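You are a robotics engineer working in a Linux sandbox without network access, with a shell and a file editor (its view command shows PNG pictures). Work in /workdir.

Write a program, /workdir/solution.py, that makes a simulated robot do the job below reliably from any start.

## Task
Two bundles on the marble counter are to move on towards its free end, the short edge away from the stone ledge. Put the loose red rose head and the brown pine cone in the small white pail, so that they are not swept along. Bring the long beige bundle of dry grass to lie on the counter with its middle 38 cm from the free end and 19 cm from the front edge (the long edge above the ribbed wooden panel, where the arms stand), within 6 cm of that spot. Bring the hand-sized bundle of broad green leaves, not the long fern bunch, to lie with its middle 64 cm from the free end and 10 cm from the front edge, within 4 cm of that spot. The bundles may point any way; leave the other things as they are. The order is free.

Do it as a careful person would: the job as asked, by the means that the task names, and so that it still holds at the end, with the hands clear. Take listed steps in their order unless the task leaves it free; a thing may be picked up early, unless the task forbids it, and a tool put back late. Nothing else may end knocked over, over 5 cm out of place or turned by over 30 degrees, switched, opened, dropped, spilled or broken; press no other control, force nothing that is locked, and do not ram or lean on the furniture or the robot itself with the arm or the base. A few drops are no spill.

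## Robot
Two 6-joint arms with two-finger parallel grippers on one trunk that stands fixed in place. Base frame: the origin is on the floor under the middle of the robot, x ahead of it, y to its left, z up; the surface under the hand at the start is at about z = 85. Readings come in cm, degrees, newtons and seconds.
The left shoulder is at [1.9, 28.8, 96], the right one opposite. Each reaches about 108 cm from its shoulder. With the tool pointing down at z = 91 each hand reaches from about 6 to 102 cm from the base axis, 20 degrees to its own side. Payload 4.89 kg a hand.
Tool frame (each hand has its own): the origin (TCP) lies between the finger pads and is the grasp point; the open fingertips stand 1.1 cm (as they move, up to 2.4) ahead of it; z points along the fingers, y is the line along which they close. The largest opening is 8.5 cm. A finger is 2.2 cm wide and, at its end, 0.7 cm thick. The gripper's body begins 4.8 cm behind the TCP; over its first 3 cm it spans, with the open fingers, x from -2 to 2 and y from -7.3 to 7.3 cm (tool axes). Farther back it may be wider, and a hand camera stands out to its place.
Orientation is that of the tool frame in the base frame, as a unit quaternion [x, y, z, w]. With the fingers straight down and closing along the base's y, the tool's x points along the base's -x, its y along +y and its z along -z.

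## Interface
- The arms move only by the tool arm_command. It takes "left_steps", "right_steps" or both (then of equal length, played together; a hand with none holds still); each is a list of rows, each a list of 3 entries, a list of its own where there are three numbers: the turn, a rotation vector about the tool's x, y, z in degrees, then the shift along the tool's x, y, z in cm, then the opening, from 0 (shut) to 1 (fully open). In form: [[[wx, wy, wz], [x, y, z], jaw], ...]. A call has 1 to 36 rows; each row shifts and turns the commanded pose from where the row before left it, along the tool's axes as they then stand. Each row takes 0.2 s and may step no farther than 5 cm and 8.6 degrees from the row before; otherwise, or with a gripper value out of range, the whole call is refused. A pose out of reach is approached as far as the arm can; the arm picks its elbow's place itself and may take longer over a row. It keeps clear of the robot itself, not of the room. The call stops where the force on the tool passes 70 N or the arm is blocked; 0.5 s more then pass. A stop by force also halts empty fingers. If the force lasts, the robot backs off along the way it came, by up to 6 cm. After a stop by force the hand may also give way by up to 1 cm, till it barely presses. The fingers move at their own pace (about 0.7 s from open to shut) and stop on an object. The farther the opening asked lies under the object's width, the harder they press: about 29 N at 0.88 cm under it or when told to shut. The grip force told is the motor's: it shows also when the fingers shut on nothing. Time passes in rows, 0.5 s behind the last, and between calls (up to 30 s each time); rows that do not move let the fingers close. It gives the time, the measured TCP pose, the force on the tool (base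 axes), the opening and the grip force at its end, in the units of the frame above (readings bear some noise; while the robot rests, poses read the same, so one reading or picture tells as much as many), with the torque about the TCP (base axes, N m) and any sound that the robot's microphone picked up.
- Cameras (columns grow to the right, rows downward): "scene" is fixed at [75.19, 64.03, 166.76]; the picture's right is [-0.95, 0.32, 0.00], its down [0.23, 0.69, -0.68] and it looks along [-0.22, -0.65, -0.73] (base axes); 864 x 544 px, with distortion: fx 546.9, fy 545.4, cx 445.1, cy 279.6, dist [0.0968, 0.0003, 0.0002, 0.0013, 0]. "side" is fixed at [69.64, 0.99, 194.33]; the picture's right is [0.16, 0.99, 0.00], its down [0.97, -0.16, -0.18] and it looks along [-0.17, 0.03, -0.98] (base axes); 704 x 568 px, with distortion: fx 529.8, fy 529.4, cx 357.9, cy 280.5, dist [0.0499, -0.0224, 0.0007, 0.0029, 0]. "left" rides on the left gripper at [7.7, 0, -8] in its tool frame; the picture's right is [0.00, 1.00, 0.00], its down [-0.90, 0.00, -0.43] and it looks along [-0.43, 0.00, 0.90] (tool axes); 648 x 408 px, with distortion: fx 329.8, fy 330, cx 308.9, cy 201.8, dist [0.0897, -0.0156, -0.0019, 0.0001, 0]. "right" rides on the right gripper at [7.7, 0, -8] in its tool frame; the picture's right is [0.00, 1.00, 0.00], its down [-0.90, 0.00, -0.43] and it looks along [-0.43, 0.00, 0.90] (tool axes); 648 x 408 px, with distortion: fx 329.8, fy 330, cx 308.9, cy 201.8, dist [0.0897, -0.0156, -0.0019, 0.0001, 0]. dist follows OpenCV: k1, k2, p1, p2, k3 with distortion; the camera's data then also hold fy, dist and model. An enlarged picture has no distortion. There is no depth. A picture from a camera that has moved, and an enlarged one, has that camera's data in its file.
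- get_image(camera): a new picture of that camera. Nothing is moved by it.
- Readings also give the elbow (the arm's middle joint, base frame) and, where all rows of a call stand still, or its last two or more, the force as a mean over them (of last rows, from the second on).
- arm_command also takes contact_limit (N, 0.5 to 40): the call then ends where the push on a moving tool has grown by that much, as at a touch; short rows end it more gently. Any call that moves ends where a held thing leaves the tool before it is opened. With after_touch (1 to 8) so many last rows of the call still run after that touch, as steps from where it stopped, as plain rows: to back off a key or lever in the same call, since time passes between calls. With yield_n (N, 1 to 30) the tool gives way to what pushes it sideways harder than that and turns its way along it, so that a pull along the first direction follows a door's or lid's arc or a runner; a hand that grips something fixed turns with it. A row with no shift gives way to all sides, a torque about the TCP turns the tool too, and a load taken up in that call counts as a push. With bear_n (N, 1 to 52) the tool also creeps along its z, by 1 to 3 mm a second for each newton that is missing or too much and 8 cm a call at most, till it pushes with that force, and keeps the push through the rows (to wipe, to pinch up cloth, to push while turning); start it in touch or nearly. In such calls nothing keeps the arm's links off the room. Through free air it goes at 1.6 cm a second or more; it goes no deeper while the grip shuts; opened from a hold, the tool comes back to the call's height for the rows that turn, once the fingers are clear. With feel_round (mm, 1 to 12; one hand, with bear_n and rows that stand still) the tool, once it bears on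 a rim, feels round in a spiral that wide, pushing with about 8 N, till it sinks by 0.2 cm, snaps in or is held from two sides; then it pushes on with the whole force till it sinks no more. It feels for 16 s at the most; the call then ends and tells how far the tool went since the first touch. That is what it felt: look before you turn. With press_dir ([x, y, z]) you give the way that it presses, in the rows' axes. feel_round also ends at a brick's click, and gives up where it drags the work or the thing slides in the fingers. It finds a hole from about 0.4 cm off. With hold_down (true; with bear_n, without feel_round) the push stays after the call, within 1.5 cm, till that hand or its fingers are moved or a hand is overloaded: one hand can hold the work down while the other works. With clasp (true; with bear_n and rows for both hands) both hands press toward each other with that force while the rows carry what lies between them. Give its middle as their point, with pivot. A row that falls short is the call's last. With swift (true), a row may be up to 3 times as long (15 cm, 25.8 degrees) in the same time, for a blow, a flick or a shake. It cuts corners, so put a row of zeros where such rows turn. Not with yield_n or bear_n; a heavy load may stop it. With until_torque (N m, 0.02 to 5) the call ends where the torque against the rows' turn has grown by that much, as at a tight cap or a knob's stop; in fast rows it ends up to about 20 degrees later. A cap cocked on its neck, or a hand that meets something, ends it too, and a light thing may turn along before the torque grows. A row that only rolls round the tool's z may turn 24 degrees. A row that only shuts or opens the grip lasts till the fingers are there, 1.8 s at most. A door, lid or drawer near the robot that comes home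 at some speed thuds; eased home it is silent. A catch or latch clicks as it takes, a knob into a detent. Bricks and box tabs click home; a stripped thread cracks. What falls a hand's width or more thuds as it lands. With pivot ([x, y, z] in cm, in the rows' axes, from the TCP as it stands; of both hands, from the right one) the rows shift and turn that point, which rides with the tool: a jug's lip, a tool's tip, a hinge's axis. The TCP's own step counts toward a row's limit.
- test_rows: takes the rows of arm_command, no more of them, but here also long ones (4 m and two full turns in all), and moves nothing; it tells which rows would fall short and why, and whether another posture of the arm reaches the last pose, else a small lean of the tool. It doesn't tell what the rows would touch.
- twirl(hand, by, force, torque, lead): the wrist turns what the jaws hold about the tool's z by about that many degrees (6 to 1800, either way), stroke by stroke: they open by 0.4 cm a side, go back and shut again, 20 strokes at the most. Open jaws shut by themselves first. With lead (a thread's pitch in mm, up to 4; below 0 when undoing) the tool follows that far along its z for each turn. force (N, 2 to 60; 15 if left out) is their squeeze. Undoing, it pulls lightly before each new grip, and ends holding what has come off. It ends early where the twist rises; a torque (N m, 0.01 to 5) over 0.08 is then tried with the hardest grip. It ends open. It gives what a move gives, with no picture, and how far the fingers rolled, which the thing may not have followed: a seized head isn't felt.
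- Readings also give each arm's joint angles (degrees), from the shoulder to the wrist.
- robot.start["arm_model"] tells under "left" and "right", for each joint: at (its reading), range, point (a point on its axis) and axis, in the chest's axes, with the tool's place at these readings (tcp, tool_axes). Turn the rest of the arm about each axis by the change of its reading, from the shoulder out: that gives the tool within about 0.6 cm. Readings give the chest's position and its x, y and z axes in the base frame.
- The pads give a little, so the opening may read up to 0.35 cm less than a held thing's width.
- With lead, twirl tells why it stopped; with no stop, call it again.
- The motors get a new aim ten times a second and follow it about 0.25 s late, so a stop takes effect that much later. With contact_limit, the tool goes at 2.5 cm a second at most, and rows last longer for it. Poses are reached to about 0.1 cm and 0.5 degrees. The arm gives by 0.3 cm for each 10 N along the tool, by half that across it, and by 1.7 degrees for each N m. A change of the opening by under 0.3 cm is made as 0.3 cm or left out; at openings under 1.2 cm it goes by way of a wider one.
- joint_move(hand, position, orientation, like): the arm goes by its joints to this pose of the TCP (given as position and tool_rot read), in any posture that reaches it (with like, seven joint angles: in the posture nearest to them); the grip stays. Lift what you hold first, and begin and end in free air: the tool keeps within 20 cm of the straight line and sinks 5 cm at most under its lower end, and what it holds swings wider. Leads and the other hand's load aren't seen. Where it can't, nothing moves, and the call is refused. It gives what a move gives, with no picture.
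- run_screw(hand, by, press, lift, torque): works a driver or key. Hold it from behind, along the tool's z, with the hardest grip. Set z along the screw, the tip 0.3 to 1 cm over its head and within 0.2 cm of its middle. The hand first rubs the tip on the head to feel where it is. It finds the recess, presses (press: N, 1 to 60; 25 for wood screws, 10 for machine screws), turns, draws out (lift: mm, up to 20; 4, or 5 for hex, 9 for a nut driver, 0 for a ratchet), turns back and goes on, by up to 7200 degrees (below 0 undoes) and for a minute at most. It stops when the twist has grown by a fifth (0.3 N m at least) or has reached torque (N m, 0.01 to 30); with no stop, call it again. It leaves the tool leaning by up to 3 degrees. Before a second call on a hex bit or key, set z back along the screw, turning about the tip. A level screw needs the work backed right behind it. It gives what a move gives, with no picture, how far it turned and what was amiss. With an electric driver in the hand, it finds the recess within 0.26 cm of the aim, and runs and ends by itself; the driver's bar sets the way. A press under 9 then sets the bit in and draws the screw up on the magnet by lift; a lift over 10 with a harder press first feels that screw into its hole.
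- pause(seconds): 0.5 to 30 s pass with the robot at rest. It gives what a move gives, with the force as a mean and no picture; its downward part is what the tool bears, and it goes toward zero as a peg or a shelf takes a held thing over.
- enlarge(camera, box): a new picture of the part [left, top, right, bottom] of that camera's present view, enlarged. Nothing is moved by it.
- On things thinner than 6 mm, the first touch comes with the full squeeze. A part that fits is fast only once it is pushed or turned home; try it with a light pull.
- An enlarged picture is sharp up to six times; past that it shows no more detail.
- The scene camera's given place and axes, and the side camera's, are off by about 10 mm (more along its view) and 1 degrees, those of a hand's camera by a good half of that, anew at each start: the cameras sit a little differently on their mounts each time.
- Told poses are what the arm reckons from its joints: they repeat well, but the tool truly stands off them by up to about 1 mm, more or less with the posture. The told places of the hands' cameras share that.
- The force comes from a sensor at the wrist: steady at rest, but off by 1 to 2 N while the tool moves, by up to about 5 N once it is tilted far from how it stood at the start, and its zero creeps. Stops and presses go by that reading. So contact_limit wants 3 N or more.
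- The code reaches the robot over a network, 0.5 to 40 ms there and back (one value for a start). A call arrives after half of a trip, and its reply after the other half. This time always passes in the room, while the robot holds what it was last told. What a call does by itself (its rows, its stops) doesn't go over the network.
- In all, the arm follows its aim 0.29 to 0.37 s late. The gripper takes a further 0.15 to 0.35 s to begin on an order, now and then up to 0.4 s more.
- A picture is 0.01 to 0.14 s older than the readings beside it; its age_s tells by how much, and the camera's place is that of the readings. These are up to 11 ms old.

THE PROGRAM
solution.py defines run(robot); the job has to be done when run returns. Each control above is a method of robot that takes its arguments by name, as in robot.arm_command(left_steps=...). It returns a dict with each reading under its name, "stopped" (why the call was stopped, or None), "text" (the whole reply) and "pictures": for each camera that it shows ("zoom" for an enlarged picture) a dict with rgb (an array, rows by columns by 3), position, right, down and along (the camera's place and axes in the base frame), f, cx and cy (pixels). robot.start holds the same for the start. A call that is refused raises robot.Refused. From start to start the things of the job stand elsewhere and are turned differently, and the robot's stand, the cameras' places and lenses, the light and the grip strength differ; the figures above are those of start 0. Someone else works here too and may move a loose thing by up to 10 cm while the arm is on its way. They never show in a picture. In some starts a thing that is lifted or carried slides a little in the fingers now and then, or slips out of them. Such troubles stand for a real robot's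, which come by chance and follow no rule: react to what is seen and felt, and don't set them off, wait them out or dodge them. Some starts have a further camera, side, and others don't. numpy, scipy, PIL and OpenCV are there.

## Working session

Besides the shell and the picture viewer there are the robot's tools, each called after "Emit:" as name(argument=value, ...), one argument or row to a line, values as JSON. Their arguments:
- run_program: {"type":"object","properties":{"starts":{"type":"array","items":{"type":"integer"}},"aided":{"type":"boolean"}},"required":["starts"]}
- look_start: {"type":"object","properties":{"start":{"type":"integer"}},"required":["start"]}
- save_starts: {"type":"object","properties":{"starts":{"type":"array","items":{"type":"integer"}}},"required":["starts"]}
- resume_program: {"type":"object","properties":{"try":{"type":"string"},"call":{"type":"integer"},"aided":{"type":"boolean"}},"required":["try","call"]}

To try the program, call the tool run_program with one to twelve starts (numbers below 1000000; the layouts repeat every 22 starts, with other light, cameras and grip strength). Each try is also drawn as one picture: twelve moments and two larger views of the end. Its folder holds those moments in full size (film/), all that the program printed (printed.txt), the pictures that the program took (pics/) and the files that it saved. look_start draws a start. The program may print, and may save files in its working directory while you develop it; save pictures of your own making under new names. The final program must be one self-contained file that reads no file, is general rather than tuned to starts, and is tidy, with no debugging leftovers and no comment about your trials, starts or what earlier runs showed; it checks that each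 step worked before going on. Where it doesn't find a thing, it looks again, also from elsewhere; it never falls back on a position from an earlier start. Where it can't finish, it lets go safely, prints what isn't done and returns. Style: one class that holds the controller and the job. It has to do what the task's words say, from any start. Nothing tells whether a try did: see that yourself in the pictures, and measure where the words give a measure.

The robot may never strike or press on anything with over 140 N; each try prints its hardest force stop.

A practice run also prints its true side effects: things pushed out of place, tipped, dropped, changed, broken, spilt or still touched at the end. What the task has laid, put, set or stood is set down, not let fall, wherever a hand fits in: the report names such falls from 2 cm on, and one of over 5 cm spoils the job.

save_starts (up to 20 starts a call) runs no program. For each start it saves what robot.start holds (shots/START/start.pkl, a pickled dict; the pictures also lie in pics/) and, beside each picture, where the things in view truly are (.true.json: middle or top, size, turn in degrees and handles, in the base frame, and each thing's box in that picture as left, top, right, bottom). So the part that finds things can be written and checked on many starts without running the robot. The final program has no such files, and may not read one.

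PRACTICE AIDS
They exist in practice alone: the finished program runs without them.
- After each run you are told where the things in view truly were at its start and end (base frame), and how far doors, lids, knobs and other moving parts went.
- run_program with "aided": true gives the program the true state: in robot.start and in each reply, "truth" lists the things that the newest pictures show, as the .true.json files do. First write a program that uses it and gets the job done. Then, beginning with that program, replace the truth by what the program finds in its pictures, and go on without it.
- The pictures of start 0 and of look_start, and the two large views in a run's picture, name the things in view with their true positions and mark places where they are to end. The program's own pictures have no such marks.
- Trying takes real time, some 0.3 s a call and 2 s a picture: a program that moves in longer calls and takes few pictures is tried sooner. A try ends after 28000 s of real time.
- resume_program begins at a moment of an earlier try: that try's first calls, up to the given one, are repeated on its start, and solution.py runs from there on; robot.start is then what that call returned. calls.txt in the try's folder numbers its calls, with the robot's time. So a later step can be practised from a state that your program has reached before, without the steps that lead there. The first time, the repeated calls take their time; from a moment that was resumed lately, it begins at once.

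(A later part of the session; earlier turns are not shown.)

View /workdir/runs/015_start110/film.png

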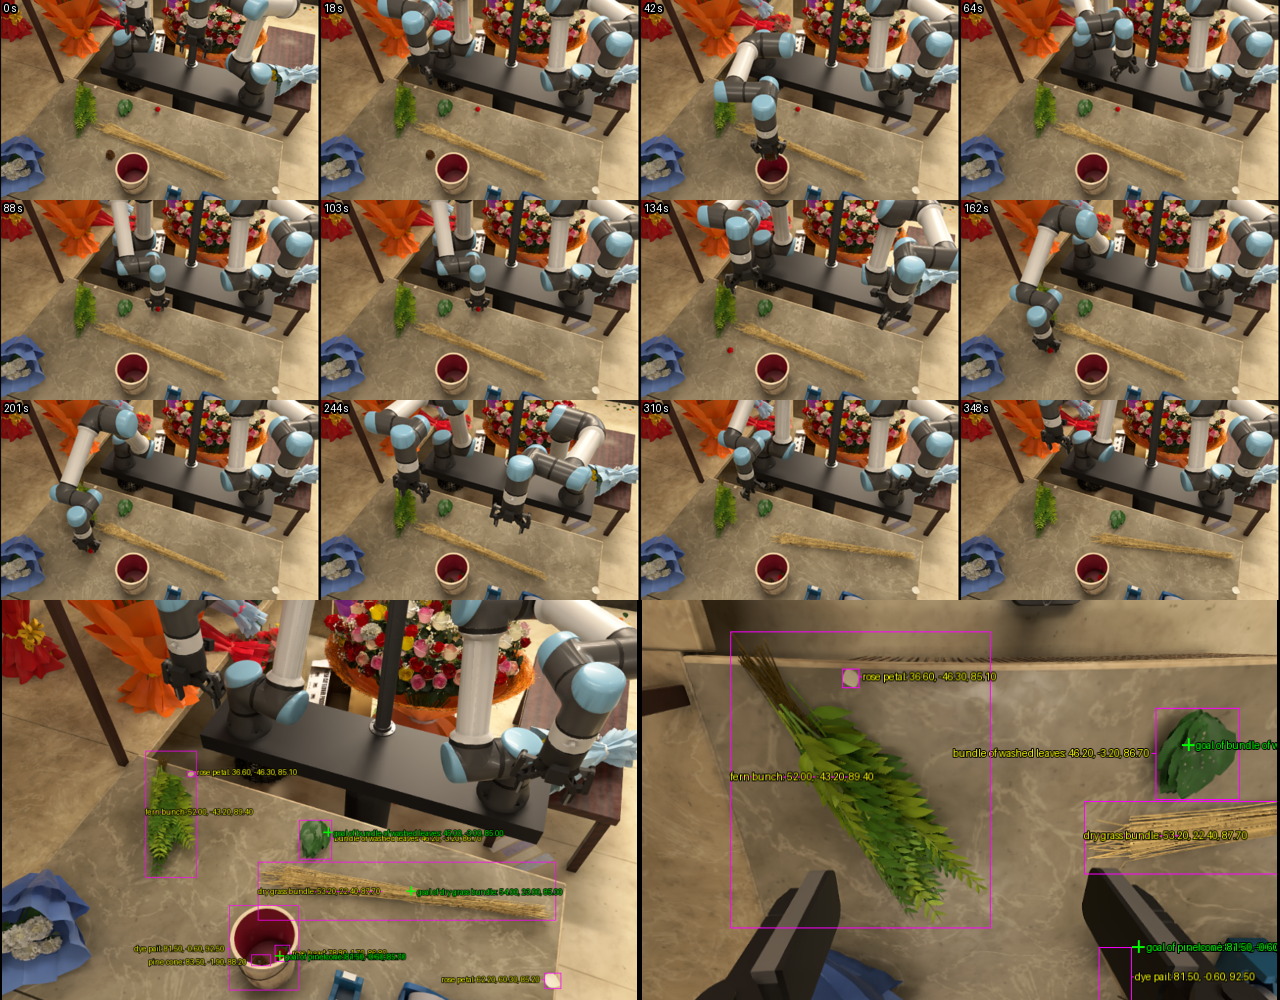

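```bash
cd /workdir && wc -l dev/main.py dev/tail.py && sed -n 1,420p dev/main.py
```

```text
  868 dev/main.py
   42 dev/tail.py
  910 total
"""Puts the rose head and the pine cone in the pail, then moves the two bundles on.

Lengths are in cm and angles in degrees, in the base frame. A pose is
[x, y, z, yaw, lean_x, lean_y]: the place of the TCP, the turn of the downward tool
about the vertical, and how far its tip then leans towards x and towards y.
"""
import itertools
from types import SimpleNamespace

import cv2
import numpy as np
from scipy import ndimage
from scipy.optimize import least_squares
from scipy.spatial import cKDTree
from scipy.spatial.transform import Rotation

HANDS = ("left", "right")
TOP = 85.0          # height of the counter
OPEN = 8.5          # largest opening of a gripper
HOVER = 7.0         # length of the last, gentle approach
SLACK = 0.8         # how far the fingers open to let go in a tight place
CELL = 0.25         # grain of the charts of the counter
TRIM = 0.5          # width of the light strip that forms the front edge
TRIES = 8

PAIL_HEIGHT, PAIL_MOUTH, PAIL_RIM, PAIL_FOOT = 15.0, 6.2, 7.1, 5.6
# Height of the middle, full height, and least and greatest area seen from above.
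THINGS = {
    "cone": SimpleNamespace(middle=2.2, height=5.6, area=(6, 40)),
    "rose": SimpleNamespace(middle=1.7, height=3.5, area=(3, 25)),
    "grass": SimpleNamespace(middle=2.3, height=5.0, area=(150, 600)),
    "leaves": SimpleNamespace(middle=1.7, height=3.5, area=(40, 130)),
}
# Distance from the free end, distance from the front edge, and tolerance.
GOALS = {"grass": (38, 19, 6), "leaves": (64, 10, 4)}

PARK = {"left": [40, 45, 120, 0, 0, 0], "right": [40, -35, 120, 0, 0, 0]}
SURVEY = [
    {"left": [38, 25, 128, 0, 0, 0], "right": [38, -20, 128, 0, 0, 0]},
    {"left": [52, 34, 126, 0, -6, 0], "right": [52, -12, 126, 0, -6, 0]},
    {"left": [55, 38, 120, 70, 0, 0], "right": [62, -20, 122, 50, 8, 0]},
    {"left": [68, 18, 122, 0, 8, 0], "right": [68, -22, 122, 0, 8, 0]},
    {"left": [64, 22, 122, -60, 8, 0], "right": [54, -24, 120, -40, 0, 0]},
]


def rotation(vector):
    return cv2.Rodrigues(np.radians(np.array(vector, float)))[0]


def unit(angle):
    return np.array([np.cos(np.radians(angle)), np.sin(np.radians(angle))])


def bearing(vector):
    return np.degrees(np.arctan2(vector[1], vector[0]))


def wrap(angle):
    return (angle + 180) % 360 - 180


def attitude(pose):
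    """The tool's axes at a pose, as columns."""
    return rotation([pose[5], -pose[4], 0]) @ rotation([0, 0, pose[3]]) @ np.diag([-1, 1, -1])


def backed(pose, distance=HOVER):
    """The pose that lies farther back along the tool."""
    return pose - np.r_[distance * attitude(pose)[:, 2], 0, 0, 0]


def waypoints(path, step):
    """The path, cut into pieces that the arm can take in one row each."""
    poses = [np.array(path[0], float)]
    for start, end in zip(path, path[1:]):
        change = np.subtract(end, start)
        count = max(np.linalg.norm(change[:3]) / step, np.linalg.norm(change[3:]) / 7.5)
        poses += list(np.linspace(start, end, int(count) + 2)[1:])
    return poses


def hand_boxes(opening):
    """The gripper as boxes in the tool frame: fingers and palm first, then the body."""
    half = opening / 2
    tip = 2.4 - 1.3 * (opening / OPEN) ** 2.6
    finger = [[-1.1, half, tip - 3.8, 1.1, half + 1.1, tip],
              [-1.4, half, -5.0, 1.4, half + 3.0, tip - 3.8],
              [-2.0, 0.0, -9.7, 2.0, max(6.7, half + 3.0), -4.8]]
    mirrored = [[x0, -y1, z0, x1, -y0, z1] for x0, y0, z0, x1, y1, z1 in finger]
    body = [[-3.7, -3.7, -19.5, 3.7, 3.7, -9.0], [-5.3, -1.6, -11.8, 9.3, 1.6, -7.5],
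            [-5.0, -5.0, -30.0, 5.0, 5.0, -19.5]]
    return np.array(finger + mirrored + body).reshape(-1, 2, 3)


def corners(boxes):
    return np.array([list(itertools.product(*box.T)) for box in boxes])


def grid(xs, ys, z):
    x, y = np.meshgrid(xs, ys, indexing="ij")
    return np.stack([x, y, np.full(x.shape, float(z))], -1)


def ring(centre, radius, z, count=48):
    flat = centre[:2] + radius * unit(np.arange(count) * 360 / count).T
    return np.c_[flat, np.full(count, z)]


def colours(tone):
    """Sorts pixels by log red/green, log blue/green and log brightness against the marble."""
    red, blue, light = np.moveaxis(tone, -1, 0)
    return {
        "marble": (abs(red) < 0.1) & (abs(blue) < 0.1),
        "cone": (red > 0.11) & (red < 0.65) & (blue < 0.08) & (light < -0.3),
        "rose": red > 0.7,
        "grass": (red > -0.03) & (red < 0.2) & (blue < -0.11) & (light > -0.3),
        "leaves": (red < -0.2) & (blue < 0) & (blue > 1.4 * red),
        "calyx": (red < -0.05) & (blue < -0.1),
        "lining": (red > 0.45) & (blue > 0.28 * red - 0.1),
        "cone in pail": (red > 0.11) & (red < 0.65) & (blue < -0.1),
        "rose in pail": (red > 1.3) & (blue < 0.28 * red - 0.13),
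        "bystander": (red < -0.1) | ((blue > 0.12) & (red < 0.1)),
    }


class Florist:
    """The controller and the job. A step that fails raises RuntimeError and is tried anew."""

    def __init__(self, robot):
        self.robot = robot
        self.state = robot.start
        self.arms = {hand: self.read_arm(hand) for hand in HANDS}
        self.jaw = {hand: OPEN for hand in HANDS}
        self.mount = {hand: np.zeros(6) for hand in HANDS}
        self.edges = None
        self.pail = None
        self.things = {}
        self.bystanders = np.zeros((0, 3))
        self.taken_from = {}
        self.failed_grips = []

    # ---- Arms ----

    def read_arm(self, hand):
        """The arm's base and link lengths, from the robot's own model."""
        model = self.state["arm_model"][hand]
        chest, origin = np.array(self.state["chest axes"]), np.array(self.state["chest position"])
        points, axes = origin + np.array(model["point"]) @ chest, np.array(model["axis"]) @ chest
        base = np.r_[points[0][:2], points[1][2]]
        wrist = points[6] + axes[6] * ((points[5] - points[6]) @ axes[6])
        upper, fore, link = (np.linalg.norm(np.cross(span, axes[1])) for span in
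                             (points[3] - points[1], points[4] - points[3], wrist - points[4]))
        return SimpleNamespace(base=base, side=(wrist - base) @ axes[1], upper=upper, fore=fore, link=link,
                               tool=np.linalg.norm(origin + np.array(model["tcp"]) @ chest - wrist))

    def heading(self, hand, point):
        """The way that the arm points when its wrist is over a point."""
        arm = self.arms[hand]
        span = point[:2] - arm.base[:2]
        return bearing(span) - np.degrees(np.arcsin(np.clip(arm.side / np.linalg.norm(span), -1, 1)))

    def joints(self, hand, pose):
        """The wrist's two joints and the end of the forearm."""
        arm, axis = self.arms[hand], attitude(pose)[:, 2]
        wrist = pose[:3] - arm.tool * axis
        across = np.r_[unit(self.heading(hand, wrist) + 90), 0]
        ahead = np.cross(axis, across)
        joint = wrist - arm.link * ahead / np.linalg.norm(ahead)
        return np.array([wrist, joint, joint - arm.side * across])

    def stretch(self, hand, pose):
        arm = self.arms[hand]
        return np.linalg.norm(self.joints(hand, pose)[2] - arm.base) / (arm.upper + arm.fore)

    def links(self, hand, pose):
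        """Points along the wrist and the forearm."""
        arm, joints = self.arms[hand], self.joints(hand, pose)
        elbow = (arm.base + joints[2]) / 2
        elbow[2] += 0.6 * arm.fore * np.sqrt(max(0, 1 - self.stretch(hand, pose) ** 2))
        return np.vstack([np.linspace(a, b, 5) for a, b in zip(joints, [*joints[1:], elbow])])

    def within_reach(self, hand, pose, offset=(0, 0, 0), headroom=0):
        """Leans the tool outwards until the point `offset` of its frame reaches the pose's place."""
        outward = unit(self.heading(hand, pose))
        for lean in range(0, 56, 2):
            leant = pose + np.r_[0, 0, 0, 0, lean * outward]
            leant[:3] -= attitude(leant) @ offset
            if self.stretch(hand, leant + [0, 0, headroom, 0, 0, 0]) < 0.98:
                return leant
        return None

    def postures(self, hand, point, offset=(0, 0, 0), leans=((0, 0),), headroom=0):
        """Poses of all yaws that bring the point `offset` of the tool frame to a point."""
        heading = self.heading(hand, point)
        for turn, lean in itertools.product(range(-150, 151, 10), leans):
            pose = self.within_reach(hand, np.r_[point, heading + turn, lean], offset, headroom)
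            if pose is not None:
                yield pose

    def effort(self, hand, pose):
        """A mild price on leaning the tool, on twisting the wrist and on turning it from where it is."""
        return (0.02 * np.hypot(*pose[4:]) + 0.002 * abs(pose[3] - self.heading(hand, pose))
                + 0.003 * abs(pose[3] - self.pose(hand)[3]))

    def handiest(self, *points):
        return min(HANDS, key=lambda hand: sum(
            np.linalg.norm(point[:2] - self.arms[hand].base[:2]) ** 4 for point in points))

    def pose(self, hand):
        position = np.array(self.state[hand + "_position"])
        axes = Rotation.from_quat(self.state[hand + "_tool_rot"]).as_matrix()
        lean = unit(bearing(axes[:, 2])) * np.degrees(np.arccos(np.clip(-axes[2, 2], -1, 1)))
        yaw = bearing(-rotation([lean[1], -lean[0], 0]).T @ axes[:, 0])
        heading = self.heading(hand, position)
        return np.r_[position, heading + wrap(yaw - heading), lean]

    # ---- Motion ----

    def command(self, rows, **limits):
        """Plays the rows of one or both hands; returns why they stopped, or None."""
        for first in range(0, max(map(len, rows.values())), 36):
            steps = {hand + "_steps": part[first:first + 36] for hand, part in rows.items()}
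            self.state = self.robot.arm_command(**steps, **limits)
            if self.state["stopped"]:
                break
        return self.state["stopped"]

    def rows(self, hand, poses):
        return [[Rotation.from_matrix(attitude(a).T @ attitude(b)).as_rotvec(degrees=True).tolist(),
                 (attitude(a).T @ (b - a)[:3]).tolist(), self.jaw[hand] / OPEN]
                for a, b in zip(poses, poses[1:])]

    def move(self, hand, path, step=4.5, **limits):
        """Follows a path and insists on reaching its end."""
        stopped = self.command({hand: self.rows(hand, waypoints([self.pose(hand), *path], step))}, **limits)
        if stopped and "left the tool" in stopped:
            self.taken_from.pop(hand, None)
            raise RuntimeError("it slipped out of the fingers")
        if np.linalg.norm(self.pose(hand)[:3] - path[-1][:3]) > 1.0:
            raise RuntimeError(f"the {hand} hand stopped short: {stopped}")

    def move_both(self, goals):
        count = max(len(waypoints([self.pose(hand), goals[hand]], 4.5)) for hand in HANDS)
        stopped = self.command({hand: self.rows(hand, np.linspace(self.pose(hand), goals[hand], count))
                                for hand in HANDS})
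        if stopped:
            raise RuntimeError(f"the hands stopped short: {stopped}")

    def set_jaw(self, hand, opening):
        self.jaw[hand] = float(min(opening, OPEN))
        return self.command({hand: [[[0, 0, 0], [0, 0, 0], self.jaw[hand] / OPEN]]})

    def grip_force(self, hand):
        """The force with which the fingers rest, as a mean of a few readings."""
        forces = []
        for _ in range(3):
            self.set_jaw(hand, self.jaw[hand])
            forces.append(self.state[hand + "_grip_force"])
        return np.mean(forces)

    def squeeze(self, hand, widest, pinch):
        """Closes step by step until the fingers meet something, and then by `pinch` more."""
        for width in np.arange(widest, 2.0, -0.4):
            self.set_jaw(hand, width)
            if self.state[hand + "_grip_force"] > 3:
                self.set_jaw(hand, self.state[hand + "_grip_width"] - pinch)
                if self.grip_force(hand) > 5:
                    return
        raise RuntimeError("the fingers closed on nothing")

    def squeeze_gently(self, hand):
        """Closes by millimetres, each from a wider opening, until the fingers just touch."""
        for width in np.arange(4.3, 2.6, -0.1):
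            lost_touch = self.set_jaw(hand, width + 0.45)
            lost_touch = self.set_jaw(hand, width) or lost_touch
            deflected = abs(self.state[hand + "_grip_width"] - width) > 0.095
            if self.grip_force(hand) > 0.55 or deflected or lost_touch:
                return
        raise RuntimeError("the fingers closed on nothing")

    def let_go(self, hand, slack):
        """Opens a little and draws back along the tool."""
        self.taken_from.pop(hand, None)
        self.set_jaw(hand, self.state[hand + "_grip_width"] + slack)
        self.move(hand, [backed(self.pose(hand))], step=2)

    # ---- Keeping clear ----

    def obstacles(self, spare=None):
        """Points of what must not be touched, and of the loose things but the one to spare."""
        firm, loose = [self.bystanders], [np.zeros((0, 3))]
        if self.pail is not None:
            firm += [ring(self.pail, np.interp(z, [0, 8], [PAIL_FOOT, PAIL_RIM]), TOP + z)
                     for z in np.linspace(0, PAIL_HEIGHT, 11)]
            firm.append(ring(self.pail, PAIL_MOUTH, TOP + PAIL_HEIGHT))
        for name, thing in self.things.items():
            if name != spare:
                flat = np.unique(thing.outline.round(), axis=0)
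                loose += [np.c_[flat, np.full(len(flat), TOP + z)]
                          for z in np.linspace(1.5, THINGS[name].height, 3)]
        points = np.vstack(firm + loose)
        give = np.repeat([0, 0.8], [sum(map(len, firm)), sum(map(len, loose))])
        return SimpleNamespace(points=points, give=give, tree=cKDTree(points))

    def clearance(self, hand, pose, opening, obstacles):
        """The least gap between the obstacles and the hand, wrist and forearm."""
        boxes = hand_boxes(opening)
        near = obstacles.tree.query_ball_point(backed(pose, 12)[:3], 22)
        local = (obstacles.points[near] - pose[:3]) @ attitude(pose)
        outside = np.maximum(abs(local[:, None] - boxes.mean(1)) - np.ptp(boxes, axis=1) / 2, 0)
        gaps = np.linalg.norm(outside, axis=-1).min(1) + obstacles.give[near]
        return gaps.min(initial=obstacles.tree.query(self.links(hand, pose))[0].min() - 6)

    def choose(self, hand, options, obstacles, room=2.0):
        """The cheapest of (cost, path, opening) options, with a price on tight ones."""
        best, lowest = None, np.inf
        for cost, path, opening in sorted(options, key=lambda option: option[0]):
            if cost >= lowest:
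                break
            gap = min(self.clearance(hand, pose, opening, obstacles) for pose in waypoints(path[::-1], 3))
            cost += 6 * max(0, 1 - gap / room) ** 2
            if gap > 0.4 and cost < lowest:
                best, lowest = (path[-1], opening), cost
        if best is None:
            raise RuntimeError(f"there is no room for the {hand} hand")
        return best

    def travel(self, hand, goal, step=4.5, spare=None):
        """Goes to a pose by the lowest route that keeps clear of everything."""
        start, goal, obstacles = self.pose(hand), np.array(goal, float), self.obstacles(spare)
        best, lowest = [goal], np.inf
        for height in TOP + np.arange(0, 31, 5):
            raised = [self.within_reach(hand, np.r_[pose[:2], height, pose[3:]])
                      for pose in (start, goal) if pose[2] < height]
            if any(pose is None for pose in raised):
                continue
            gaps = np.array([self.clearance(hand, pose, self.jaw[hand], obstacles)
                             for pose in waypoints([start, *raised, goal], 3)])
            cost = np.sum(np.maximum(0, 3.5 - gaps) ** 2) + 0.02 * (height - TOP)
            if cost < lowest:
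                best, lowest = [*raised, goal], cost
            if gaps.min() > 3.5:
                break
        self.move(hand, best, step)

    def park(self, hand):
        if np.linalg.norm(self.pose(hand) - PARK[hand]) > 2:
            self.travel(hand, PARK[hand])
        if self.jaw[hand] < OPEN:
            self.set_jaw(hand, OPEN)

    def take_turn(self, hand):
        """Gets the other hand out of this one's way."""
        self.park(HANDS[1 - HANDS.index(hand)])
        return hand

    # ---- Cameras ----

    def camera(self, view, mount=None):
        """The camera's place and axes (as rows), corrected for how it sits on its mount."""
        mount = self.mount[view.hand] if mount is None else mount
        return view.origin + mount[:3] @ view.axes, rotation(mount[3:]) @ view.axes

    def project(self, view, points):
        origin, axes = self.camera(view)
        local = (points - origin) @ axes.T
        x, y = (local[..., i] / np.maximum(local[..., 2], 0.1) for i in (0, 1))
        square = np.minimum(x * x + y * y, 1.6)
        k1, k2, p1, p2 = view.dist[:4]
        gain = 1 + k1 * square + k2 * square ** 2 + 2 * np.clip(p1 * y + p2 * x, -0.01, 0.01)
        pixels = np.stack([x * gain + p2 * square, y * gain + p1 * square], -1) * view.focal + view.middle
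        return pixels.clip(-2e4, 2e4).astype(np.float32)

    def sample(self, view, image, points):
        """The image's values at a grid of points; zero outside the picture."""
        return cv2.remap(image.astype(np.float32), self.project(view, points), None, cv2.INTER_LINEAR)

    def silhouette(self, view, *hulls):
        """The pixels that convex bodies cover."""
        mask = np.zeros(view.tone.shape[:2], np.uint8)
        for points in hulls:
            cv2.fillConvexPoly(mask, cv2.convexHull(self.project(view, points).astype(np.int32)), 1)
        return mask > 0

    def mask_fingers(self, view):
        view.free = ~ndimage.maximum_filter(self.silhouette(view, *view.fingers), 13)

    def look(self, hand):
        """A picture from a hand's camera, with its pixels sorted by colour."""
        picture = self.robot.get_image(camera=hand)["pictures"][hand]
        pose = self.pose(hand)
        logs = np.log(cv2.GaussianBlur(picture["rgb"].astype(np.float32), (0, 0), 0.8) + 8)
        view = SimpleNamespace(
            hand=hand, origin=np.array(picture["position"]), dist=picture["dist"],
            axes=np.array([picture[key] for key in ("right", "down", "along")]),
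            focal=np.array([picture["f"], picture["fy"]]), middle=np.array([picture["cx"], picture["cy"]]),
            fingers=pose[:3] + corners(hand_boxes(self.state[hand + "_grip_width"])[:6]) @ attitude(pose).T,
            tone=np.stack([logs[..., 0] - logs[..., 1], logs[..., 2] - logs[..., 1], logs.max(-1)], -1))
        self.mask_fingers(view)
        plain = view.free & (abs(view.tone[..., 0] - 0.1) < 0.25) & (abs(view.tone[..., 1] + 0.2) < 0.3)
        counter = grid(np.arange(42, 100, 0.5), np.arange(-40, 52, 0.5), TOP)
        marble = self.sample(view, view.tone, counter)[self.sample(view, plain, counter) > 0.99]
        view.tone -= np.median(marble if len(marble) > 100 else view.tone[plain], axis=0)
        view.colours = colours(view.tone)
        return view

    def look_at(self, hand, point, offset):
        """Looks at a point from as nearly above as the arm allows, past whatever stands near."""
        obstacles, options = self.obstacles(), []
        for pose in self.postures(hand, point, offset):
            sight = pose[:3] + attitude(pose) @ [7.7, 0, -8] - point
            sight /= np.linalg.norm(sight)
            blocked = max(0, 3 - obstacles.tree.query(point + np.arange(8, 20)[:, None] * sight)[0].min())
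            options.append((20 * (1 - sight[2]) + blocked + self.effort(hand, pose), [pose], self.jaw[hand]))
        self.travel(hand, self.choose(hand, options, obstacles, room=4)[0])
        return self.look(hand)

    def calibrate(self, views):
        """Finds how the cameras sit on their mounts by matching the marble's veins between views."""
```

```bash
cd /workdir && sed -n 420,900p dev/main.py; cat dev/tail.py
```

```text
        """Finds how the cameras sit on their mounts by matching the marble's veins between views."""
        cells = grid(np.arange(35, 95, 0.16), np.arange(-45, 60, 0.16), TOP)
        patch, slack, charts, matches = 22, 16, [], []
        for view in views:
            light = self.sample(view, view.tone[..., 2], cells)
            plain = self.sample(view, view.free & view.colours["marble"], cells) > 0.5
            charts.append((cv2.GaussianBlur(light, (0, 0), 1) - cv2.GaussianBlur(light, (0, 0), 5),
                           ndimage.minimum_filter(plain & (abs(light) < 0.5), 2 * patch + 5)))
        wide = patch + slack
        for pair in itertools.combinations(range(len(views)), 2):
            (first, first_plain), (second, second_plain) = (charts[i] for i in pair)
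            for x, y in itertools.product(*(range(wide, size - wide, 24) for size in first.shape)):
                if first_plain[x, y] and second_plain[x, y]:
                    score = cv2.matchTemplate(second[x - wide:x + wide + 1, y - wide:y + wide + 1],
                                              first[x - patch:x + patch + 1, y - patch:y + patch + 1],
                                              cv2.TM_CCOEFF_NORMED)
                    dx, dy = np.unravel_index(score.argmax(), score.shape)
                    if score.max() > 0.65:
                        matches.append((pair, (cells[x, y], cells[x + dx - slack, y + dy - slack])))
        if len(matches) < 30:
            raise RuntimeError("too little of the marble is in view")
        pairs, places = map(np.array, zip(*matches))

        def cameras(mounts):
            placed = [self.camera(view, mounts[HANDS.index(view.hand)]) for view in views]
            return (np.array(part)[pairs] for part in zip(*placed))

        origins, axes = cameras([self.mount[hand] for hand in HANDS])
        rays = np.einsum("nkab,nkb->nka", axes, places - origins)

        def mismatch(mounts):
            origin, turned = cameras(mounts.reshape(2, 6))
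            ways = np.einsum("nkab,nka->nkb", turned, rays)
            hits = origin + ways * (TOP - origin[..., 2:]) / ways[..., 2:]
            return np.r_[(hits[:, 0] - hits[:, 1])[:, :2].ravel() / 0.12, mounts / 0.6]

        rough = least_squares(mismatch, np.zeros(12), loss="soft_l1").x
        self.mount = dict(zip(HANDS, least_squares(mismatch, rough, loss="cauchy").x.reshape(2, 6)))
        for view in views:
            self.mask_fingers(view)

    # ---- Finding things ----

    def find_edge(self, views, outward, distances, span):
        """The line where the marble gives way to something lighter, as [inward normal, offset]."""
        outward, along = np.array(outward), np.abs(outward[::-1])
        distances, span = np.arange(*distances, 0.15), np.arange(*span)
        cells = grid(distances, span, TOP)
        cells[..., :2] = cells[..., :2] @ [outward, along]
        light = np.ma.array([self.sample(view, view.tone[..., 2], cells) for view in views],
                            mask=[self.sample(view, view.free, cells) < 0.99 for view in views])
        rise = np.ma.median(light[:, 4:] - light[:, :-4], axis=0).filled(0)
        rows, columns = np.indices(rise.shape)
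        lines = []
        for slope in np.arange(-0.2, 0.2, 0.004):
            sheared = ndimage.map_coordinates(rise, [rows + slope * span / 0.15, columns], order=1)
            score = np.percentile(sheared, 35, axis=1)
            lines.append((score.max(), slope, distances[score.argmax() + 2]))
        score, slope, distance = max(lines)
        if score < 0.08:
            raise RuntimeError("an edge of the counter is not in view")
        return np.r_[slope * along - outward, -distance] / np.hypot(1, slope)

    def on_counter(self, measures):
        """The places with these (from the free end, from the front edge) measures."""
        return (measures + self.edges[:, 2]) @ np.linalg.inv(self.edges[:, :2]).T

    def chart(self, height, cell=CELL, length=110):
        """A grid over the counter at some height above it."""
        cells = grid(np.arange(-3, length, cell), np.arange(-1, 72, cell), TOP + height)
        cells[..., :2] = self.on_counter(cells[..., :2])
        return cells

    def find_pail(self, views):
        """Finds the circle where the pail's crimson lining meets its white rim."""
        cells = self.chart(PAIL_HEIGHT)
        votes = sum(self.sample(view, view.free * (2.0 * view.colours["lining"] - 1), cells) for view in views)
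        seen = sum(self.sample(view, view.free, cells) for view in views)
        radius = np.hypot(*np.mgrid[-30:31, -30:31]) * CELL - PAIL_MOUTH
        inner, outer = (radius > -0.9) & (radius <= 0), (radius > 0) & (radius < 0.9)
        score = cv2.filter2D(votes / np.maximum(seen, 1), -1, inner / inner.sum() - outer / outer.sum())
        if score.max() < 0.7:
            return False
        self.pail = cells.reshape(-1, 3)[score.argmax()]
        return True

    def unhidden(self, view):
        """The pixels that neither the fingers nor the pail cover."""
        if self.pail is None:
            return view.free
        body = np.vstack([ring(self.pail, PAIL_FOOT, TOP), ring(self.pail, PAIL_RIM, TOP + PAIL_HEIGHT)])
        return view.free & ~self.silhouette(view, body)

    def votes(self, views, colour, cells):
        """For each cell, how many views show the colour there and how many bare marble."""
        shown = [self.unhidden(view) for view in views]
        return (sum(self.sample(view, mask & view.colours[kind], cells) for view, mask in zip(views, shown))
                for kind in (colour, "marble"))

    def patches(self, views, name, height):
        """The patches of a thing's colour and size on a level, those best seen first."""
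        cells = self.chart(height)
        coloured, bare = self.votes(views, name, cells)
        mask = ndimage.binary_fill_holes(ndimage.binary_closing(coloured > np.maximum(0.5, 1.2 * bare)))
        labels, _ = ndimage.label(ndimage.binary_opening(mask, iterations=2))
        areas = np.bincount(labels.ravel()) * CELL ** 2
        least, most = THINGS[name].area
        found = [labels == label for label in np.flatnonzero((areas > least) & (areas < most)) if label]
        return [cells[patch][:, :2] for patch in sorted(found, key=lambda patch: -coloured[patch].sum())]

    def describe(self, outline, height):
        """A thing from its outline: its middle, its long axis and its length."""
        mean = outline.mean(0)
        axis = np.linalg.eigh(np.cov(outline.T))[1][:, 1]
        ends = np.percentile((outline - mean) @ axis, [0.2, 99.8])
        return SimpleNamespace(outline=outline, middle=np.r_[mean + ends.mean() * axis, TOP + height],
                               axis=axis, length=np.ptp(ends))

    def find_things(self, views, names):
        for name in names:
            height = THINGS[name].middle
            found = [self.describe(outline, height) for outline in self.patches(views, name, height)]
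            found = [thing for thing in found if (thing.length > 60 if name == "grass" else thing.length < 17)]
            self.things.pop(name, None)
            if found:
                self.things[name] = found[0]

    def find_bystanders(self, views):
        """Carves the other things on the counter out of their silhouettes."""
        layers = np.array([self.chart(height, 1.0, 122) for height in np.arange(1.5, 24, 1.5)])
        coloured, bare = self.votes(views, "bystander", np.vstack(layers))
        solid = ((coloured > 1.5) & (bare < 0.6)).reshape(layers.shape[:3])
        solid = np.logical_and.accumulate(ndimage.binary_closing(np.pad(solid, 1), iterations=1)[1:-1, 1:-1, 1:-1])
        points = layers[solid & ~ndimage.binary_erosion(solid)]
        for thing in self.things.values():
            points = points[cKDTree(thing.outline).query(points[:, :2])[0] > 2]
        self.bystanders = points

    def survey(self, stations, shift=0):
        for hand in HANDS:
            if self.pose(hand)[2] < TOP + 33 or self.jaw[hand] < OPEN:
                self.park(hand)
        views = []
        for station in stations:
            self.move_both({hand: np.add(station[hand], [-shift, shift, 0, 3 * shift, 0, 0]) for hand in HANDS})
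            views += [self.look(hand) for hand in HANDS]
        return views

    def find_counter(self, shift):
        """Calibrates the cameras and finds the counter's edges and all that is on it."""
        views = self.survey(SURVEY, shift)
        self.calibrate(views)
        self.edges = np.array([self.find_edge(views, (0, 1), (35, 85), (44, 88)),
                               self.find_edge(views, (-1, 0), (-55, -15), (-35, 45)) - [0, 0, TRIM]])
        self.take_stock(THINGS, views)

    def take_stock(self, names, views=None):
        """Finds the pail and the named things; for any that is missing, looks from straight above too."""
        views = views or self.survey(SURVEY)
        found = self.find_pail(views)
        self.find_things(views, names)
        self.find_bystanders(views)
        for measures in itertools.product((90, 68, 46, 22), (14, 36, 56)):
            if found and all(name in self.things for name in names):
                break
            point = np.r_[self.on_counter(measures), TOP]
            views.append(self.look_at(self.take_turn(self.handiest(point)), point, (0, 0, 30)))
            found = self.find_pail(views)
            self.find_things(views, names)

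    def sighting(self, view, name, near):
        """The thing's outline in one view, on the level of the point that it should be near."""
        outlines = self.patches([view], name, near[2] - TOP)
        outline = min(outlines, key=lambda patch: np.linalg.norm(patch.mean(0) - near[:2]), default=None)
        if outline is None or np.linalg.norm(outline.mean(0) - near[:2]) > 15:
            raise RuntimeError("it is no longer where it was seen")
        return outline

    def inspect(self, hand, name):
        """Measures a small thing from two sides; returns the views."""
        near = self.things[name].middle
        views = [self.look_at(hand, near, (0, side, 24)) for side in (-4, 4)]
        origins = np.array([self.camera(view)[0] for view in views])
        rays = np.array([np.r_[self.sighting(view, name, near).mean(0), near[2]] for view in views]) - origins
        lengths = np.linalg.lstsq((rays * [[1], [-1]]).T, origins[1] - origins[0], rcond=None)[0]
        ends = origins + lengths[:, None] * rays
        middle = ends.mean(0)
        if np.linalg.norm(ends[0] - ends[1]) > 0.7 or not TOP < middle[2] < TOP + 9:
            raise RuntimeError("it moved while it was measured")
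        outline = np.vstack([self.sighting(view, name, middle) for view in views])
        self.things[name] = self.describe(outline, middle[2] - TOP)
        self.things[name].middle = middle
        return views

    def shows(self, view, name, points):
        """The share of the visible ones among these points that has the thing's colour."""
        coloured, seen = (self.sample(view, mask, points[None]).sum()
                          for mask in (view.free & view.colours[name], view.free))
        return coloured / max(seen, 1)

    def in_pail(self, name, side=0):
        """Looks into the pail for a thing."""
        if self.pail is None:
            raise RuntimeError("the pail has not been found")
        view = self.look_at(self.take_turn(self.handiest(self.pail)), self.pail, (2, side, 12))
        if not self.find_pail([view]):
            raise RuntimeError("the pail is no longer where it was seen")
        mouth = self.silhouette(view, ring(self.pail, PAIL_MOUTH - 0.4, self.pail[2]))
        mask = ndimage.binary_opening(view.colours[name + " in pail"] & mouth & view.free, iterations=2)
        area = self.sample(view, mask, self.chart(2.5)).sum() * CELL ** 2
        return area > 0.6 * THINGS[name].area[0]

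    # ---- Steps of the job ----

    def clear_of_counter(self, pose, opening):
        """The pose, raised so that the fingers pass just over the counter as they close."""
        widths = np.linspace(3, opening, 4)
        lowest = min((corners(hand_boxes(width)) @ attitude(pose)[2]).min() for width in widths)
        return np.r_[pose[:2], max(pose[2], TOP + 0.25 - lowest), pose[3:]]

    def approach(self, hand, name, pose, opening):
        """Hovers over a pose, sees that the thing still lies as it did, and goes down gently."""
        self.set_jaw(hand, opening)
        self.travel(hand, backed(pose))
        thing = self.things[name]
        outline = np.c_[thing.outline, np.full(len(thing.outline), thing.middle[2])]
        if self.shows(self.look(hand), name, outline) < 0.65:
            raise RuntimeError("it has moved")
        self.move(hand, [pose], step=0.5, contact_limit=4)

    def misfit(self, name, views):
        """The price of closing along a direction: along the rose's axis is best, and across the cone's."""
        thing = self.things[name]
        if name == "cone":
            return lambda way: 8 * np.std(thing.outline @ way)
        cells = self.chart(thing.middle[2] - TOP)
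        green, _ = self.votes(views, "calyx", cells)
        offsets = cells[..., :2] - thing.middle[:2]
        green *= np.linalg.norm(offsets, axis=-1) < 3.2
        calyx = np.tensordot(green, offsets) / (green.sum() + 5)
        return lambda way: 2 * abs(way[0] * calyx[1] - way[1] * calyx[0])

    def take_hold(self, hand, name):
        misfit = self.misfit(name, self.inspect(hand, name))
        middle = self.things[name].middle
        point = np.r_[middle[:2], middle[2] if middle[2] > TOP + 3.6 else TOP + 2.2]
        leans = [(0, 0)] + [size * unit(way) for size in (14, 28) for way in range(0, 360, 60)]
        options = []
        for pose, opening in itertools.product(self.postures(hand, point, leans=leans, headroom=HOVER),
                                               (OPEN, 7.2, 6.0)):
            grip = self.clear_of_counter(pose, opening)
            repeats = sum(np.linalg.norm(old[:2] - grip[:2]) < 2 and abs(wrap(2 * (old[3] - grip[3]))) < 30
                          for old in self.failed_grips)
            cost = (self.effort(hand, grip) + misfit(unit(grip[3] + 90)) + 2 * (grip[2] - point[2])
                    + 0.3 * (OPEN - opening) + repeats)
            options.append((cost, [backed(grip), grip], opening))
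        grip, opening = self.choose(hand, options, self.obstacles(name))
        self.failed_grips.append(grip)
        self.approach(hand, name, grip, opening)
        if self.shows(self.look(hand), name, ring(middle, 0.8, middle[2])) < 0.5:
            raise RuntimeError("it is not between the fingers")
        if name == "rose":
            self.squeeze_gently(hand)
        else:
            self.squeeze(hand, 4.6, 1.2)
        self.failed_grips.pop()
        self.taken_from[hand] = grip
        del self.things[name]

    def plan_release(self, hand):
        """The lowest pose in the pail's mouth at which the fingers can still open a little."""
        opening, options = self.state[hand + "_grip_width"] + SLACK, []
        for depth in np.arange(-1, 5, 0.5):
            for pose in self.postures(hand, self.pail - [0, 0, depth], headroom=HOVER):
                options.append((self.effort(hand, pose) - 0.3 * depth, [backed(pose), pose], opening))
        return self.choose(hand, options, self.obstacles(), room=1.2)[0]

    def put_in_pail(self, hand, name):
        release = self.plan_release(hand)
        self.move(hand, [backed(self.pose(hand), 2)], step=1)
        for _ in range(4):
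            aim = self.pail
            self.travel(hand, backed(release, 10), step=3.5)
            view = self.look(hand)
            held = self.pose(hand)[:3] + ring(np.zeros(2), 0.8, 0.5) @ attitude(self.pose(hand)).T
            if self.shows(view, name, held) < 0.3:
                self.taken_from.pop(hand)
                raise RuntimeError("it is no longer in the fingers")
            if not (self.find_pail([view]) or self.find_pail([self.look_at(hand, aim, (0, 0, 22))])):
                break
            if np.linalg.norm(self.pail - aim) < 0.8:
                release[:3] += self.pail - aim
                self.move(hand, [backed(release, HOVER), release], step=0.5, contact_limit=4)
                self.let_go(hand, SLACK)
                self.set_jaw(hand, OPEN)
                return
            release = self.plan_release(hand)
        raise RuntimeError("the pail is no longer where it was seen")

    def stow(self, name):
        """Takes a small thing from the counter and puts it in the pail."""
        if name not in self.things or self.pail is None:
            raise RuntimeError("it or the pail has not been found")
        hand = self.take_turn(self.handiest(self.things[name].middle, self.pail))
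        self.take_hold(hand, name)
        self.put_in_pail(hand, name)

    def goal(self, name):
        return self.on_counter(GOALS[name][:2])

    def error(self, name):
        """How far a bundle lies from its goal."""
        if name not in self.things:
            return np.inf
        return np.linalg.norm(self.things[name].middle[:2] - self.goal(name))

    def plan_swing(self):
        """The turn with which the grass passes everything and leaves room for the leaves."""
        grass, goal = self.things["grass"], self.goal("grass")
        obstacles, body = self.obstacles("grass"), grass.outline[::20] - grass.middle[:2]

        def price(swing):
            sweep = np.array([body @ rotation([0, 0, share * swing])[:2, :2].T + (1 - share) * grass.middle[:2]
                              + share * goal for share in np.linspace(0.2, 1, 5)])
            gaps, nearest = obstacles.tree.query(np.insert(sweep, 2, TOP + 2, axis=-1))
            crowding = np.maximum(0, 3 - gaps - 2 * obstacles.give[nearest]).max(1).sum()
            room = np.linalg.norm(sweep[-1] - self.goal("leaves"), axis=1).min()
            return 0.05 * abs(swing) + crowding + max(0, 10 - room)

        return min(range(-40, 41, 2), key=price)

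    def slide_grass(self):
        """Takes the grass near its middle and slides it over the counter to its goal."""
        grass, goal, swing = self.things["grass"], self.goal("grass"), self.plan_swing()
        hand = self.take_turn(self.handiest(grass.middle, goal))
        places = (grass.outline - grass.middle[:2]) @ grass.axis

        def carried(grip):
            arm = rotation([0, 0, swing])[:2, :2] @ (grip[:2] - grass.middle[:2])
            return np.r_[goal + arm, grip[2] + 0.2, grip[3] + swing, 0, 0]

        options = []
        for place, flip, opening in itertools.product(range(-12, 13, 3), (0, 180), (OPEN, 7.5)):
            point = grass.outline[abs(places - place) < 2].mean(0)
            heading = self.heading(hand, point)
            turn = wrap(bearing(grass.axis) + flip - heading)
            grip = self.clear_of_counter(np.r_[point, TOP + 2.6, heading + turn, 0, 0], opening)
            if max(abs(turn), abs(carried(grip)[3] - self.heading(hand, carried(grip)))) < 160:
                cost = self.effort(hand, grip) + 0.1 * abs(place) + 0.3 * (OPEN - opening)
                options.append((cost, [backed(grip), grip], opening))
        grip, opening = self.choose(hand, options, self.obstacles("grass"))
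        self.approach(hand, "grass", grip, opening)
        self.squeeze(hand, 6.6, 0.5)
        self.move(hand, [grip + [0, 0, 0.2, 0, 0, 0], carried(grip)], step=0.5, contact_limit=15)
        self.let_go(hand, 2.5)

    def push_leaves(self):
        """Pushes the leaves towards their goal with two parted fingers."""
        goal = self.goal("leaves")
        hand = self.take_turn(self.handiest(self.things["leaves"].middle, goal))
        self.inspect(hand, "leaves")
        leaves, options = self.things["leaves"], []
        body, errand = leaves.outline - leaves.middle[:2], goal - leaves.middle[:2]
        for skew, flip, opening, gap in itertools.product((0, -20, 20, -40, 40, -60, 60), (0, 180),
                                                          (5.0, 3.5), (2.0, 0.8)):
            course = bearing(errand) + skew
            rear = (body @ unit(course))[abs(body @ unit(course + 90)) < opening / 2 + 1.1].min()
            point = leaves.middle[:2] + (rear - 1.1 - gap) * unit(course)
            heading = self.heading(hand, point)
            turn = wrap(course + flip - heading)
            start = self.clear_of_counter(np.r_[point, TOP + 2.5, heading + turn, 0, 0], opening)
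            if abs(turn) < 155:
                cost = self.effort(hand, start) + 0.05 * abs(skew) - 0.3 * opening - 0.3 * gap
                options.append((cost, [backed(start), start], opening))
        start, opening = self.choose(hand, options, self.obstacles("leaves"))
        way = unit(start[3]) * np.sign(unit(start[3]) @ errand)
        rear = np.mean([(body @ way)[abs(body @ unit(start[3] + 90) - side * (opening + 1) / 2) < 0.8].min(initial=0)
                        for side in (-1, 1)])
        stroke = (goal - start[:2]) @ way + rear - 1.1
        end = start + np.r_[stroke * way, 0, 0, 0, 0]
        self.approach(hand, "leaves", start, opening)
        self.move(hand, [end], step=0.5, contact_limit=12)
        self.move(hand, [end - np.r_[1.5 * way, 0, 0, 0, 0], backed(end - np.r_[1.5 * way, 0, 0, 0, 0])], step=1.5)

    # ---- The job ----

    def recover(self):
        """Sets down what a hand still holds, lets go and draws back."""
        for hand in HANDS:
            origin = self.taken_from.pop(hand, None)
            if origin is not None:
                self.travel(hand, backed(origin), step=3)
                self.command({hand: self.rows(hand, waypoints([self.pose(hand), origin], 0.5))}, contact_limit=4)
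            if self.pose(hand)[2] < TOP + PAIL_HEIGHT + 3:
                self.let_go(hand, SLACK)
            self.park(hand)

    def attempt(self, step, *arguments):
        """Runs a step; if it fails, says why and makes the hands safe."""
        try:
            return step(*arguments)
        except (RuntimeError, self.robot.Refused) as trouble:
            print(" ".join([step.__name__, *(word for word in arguments if isinstance(word, str))]) + ":", trouble)
        try:
            self.recover()
        except (RuntimeError, self.robot.Refused) as trouble:
            print("recover:", trouble)
        return None

    def fill_pail(self, name):
        for count in range(TRIES):
            self.attempt(self.stow, name)
            if self.attempt(self.in_pail, name, (0, 3, -3)[count % 3]):
                self.things.pop(name, None)
                return True
            self.attempt(self.take_stock, [name, *(other for other in self.things if other != name)])
        return False

    def move_bundles(self):
        """Moves and measures the bundles until both lie well within their tolerances."""
        steps, tries = {"grass": self.slide_grass, "leaves": self.push_leaves}, dict.fromkeys(GOALS, 0)
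        while True:
            self.attempt(self.take_stock, list(GOALS))
            astray = [name for name, (_, _, tolerance) in GOALS.items()
                      if self.error(name) > 0.4 * tolerance and tries[name] < TRIES]
            if not astray:
                return
            name = min(astray, key=tries.get)
            tries[name] += 1
            if name in self.things:
                self.attempt(steps[name])

    def work(self):
        for shift in (0, 5, -5):
            if self.edges is None:
                self.attempt(self.find_counter, shift)
        if self.edges is None:
            print("Not done: the counter's edges were not found, so nothing was moved.")
            return
        undone = [f"the {name} is not in the pail" for name in ("cone", "rose") if not self.fill_pail(name)]
        self.move_bundles()
        self.attempt(self.recover)
        undone += [f"the bundle of {name} is not at its place" for name, (_, _, tolerance) in GOALS.items()
                   if self.error(name) > tolerance]
        print("Not done: " + "; ".join(undone) + "." if undone else "Done.")


def run(robot):
    Florist(robot).work()


import pickle, time, functools
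class Logged:
    def __init__(s,r):
        s.r=r; s.start=r.start; s.Refused=r.Refused; s.f=open('log.txt','w'); s.views=[]; s.last=r.start; s.n=0; s.tag=[]; s.truth={}
    def say(s,*a): print(*a,file=s.f,flush=True)
    def upd(s,d):
        for t in d.get('truth') or []: s.truth[t['name']]=t
    def arm_command(s,**k):
        s.n+=1; d=s.r.arm_command(**k); s.last=d; s.upd(d)
        for h in HANDS:
            if h+'_steps' in k:
                p=np.round(s.job_pose(h,d),1).tolist()
                s.say(f"  #{s.n} t{d['clock']:.0f} {h[0]} n{len(k[h+'_steps'])} {p} ask{k[h+'_steps'][-1][2]*8.5:.2f} w{d[h+'_grip_width']} g{d[h+'_grip_force']} F{d[h+'_wrist_force']} J6 {d[h+'_joint angles'][-1]}",d['stopped'] or '')
        return d
    def job_pose(s,h,d):
        s.job.state=d; return s.job.pose(h)
    def get_image(s,camera):
        s.n+=1; d=s.r.get_image(camera=camera); s.upd(d)
        s.views.append(dict(tag='/'.join(s.tag[-2:]),n=s.n,cam=camera,pic=d['pictures'][camera],read={k:v for k,v in s.last.items() if k not in('pictures','text','truth','arm_model')},truth=dict(s.truth)))
        s.say(f"  #{s.n} view {len(s.views)-1} {camera}"); return d
def run(robot):
    L=Logged(robot); job=Florist(L); L.job=job
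    def trace(name):
        f=getattr(job,name)
        @functools.wraps(f)
        def g(*a,**k):
            L.tag.append(name); t=time.process_time()
            if name not in('shows','choose','find_pail'): L.say(name,*[x for x in a if isinstance(x,str)])
            try: r=f(*a,**k)
            except Exception as e: L.say(name,'RAISED',e); raise
            finally: L.tag.pop()
            if name in('shows','in_pail','plan_swing'): L.say(name,'->',r)
            if name=='choose': L.say(name,'->',np.round(r[0],1).tolist(),r[1],'gap',round(job.clearance(a[0],r[0],r[1],a[2]),1),'cpu',round(time.process_time()-t,1))
            if name=='find_pail': L.say(name,r,None if job.pail is None else np.round(job.pail,1).tolist())
            if name in('take_stock','inspect'): L.say(name,'->',{n:(np.round(t.middle,1).tolist(),round(bearing(t.axis)),round(len(t.outline)/16)) for n,t in job.things.items()},{n:np.round(job.goal(n),1).tolist() for n in GOALS} if name=='take_stock' else '')
            return r
        setattr(job,name,g)
    for n in 'find_counter take_stock inspect approach take_hold put_in_pail in_pail slide_grass push_leaves recover shows choose find_pail plan_swing'.split(): trace(n)
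    try: HOOK(job,L) if 'HOOK' in globals() else job.work()
    finally: pickle.dump(L.views,open('views.pkl','wb')); pickle.dump((job.mount,job.edges),open('cal.pkl','wb'))
```

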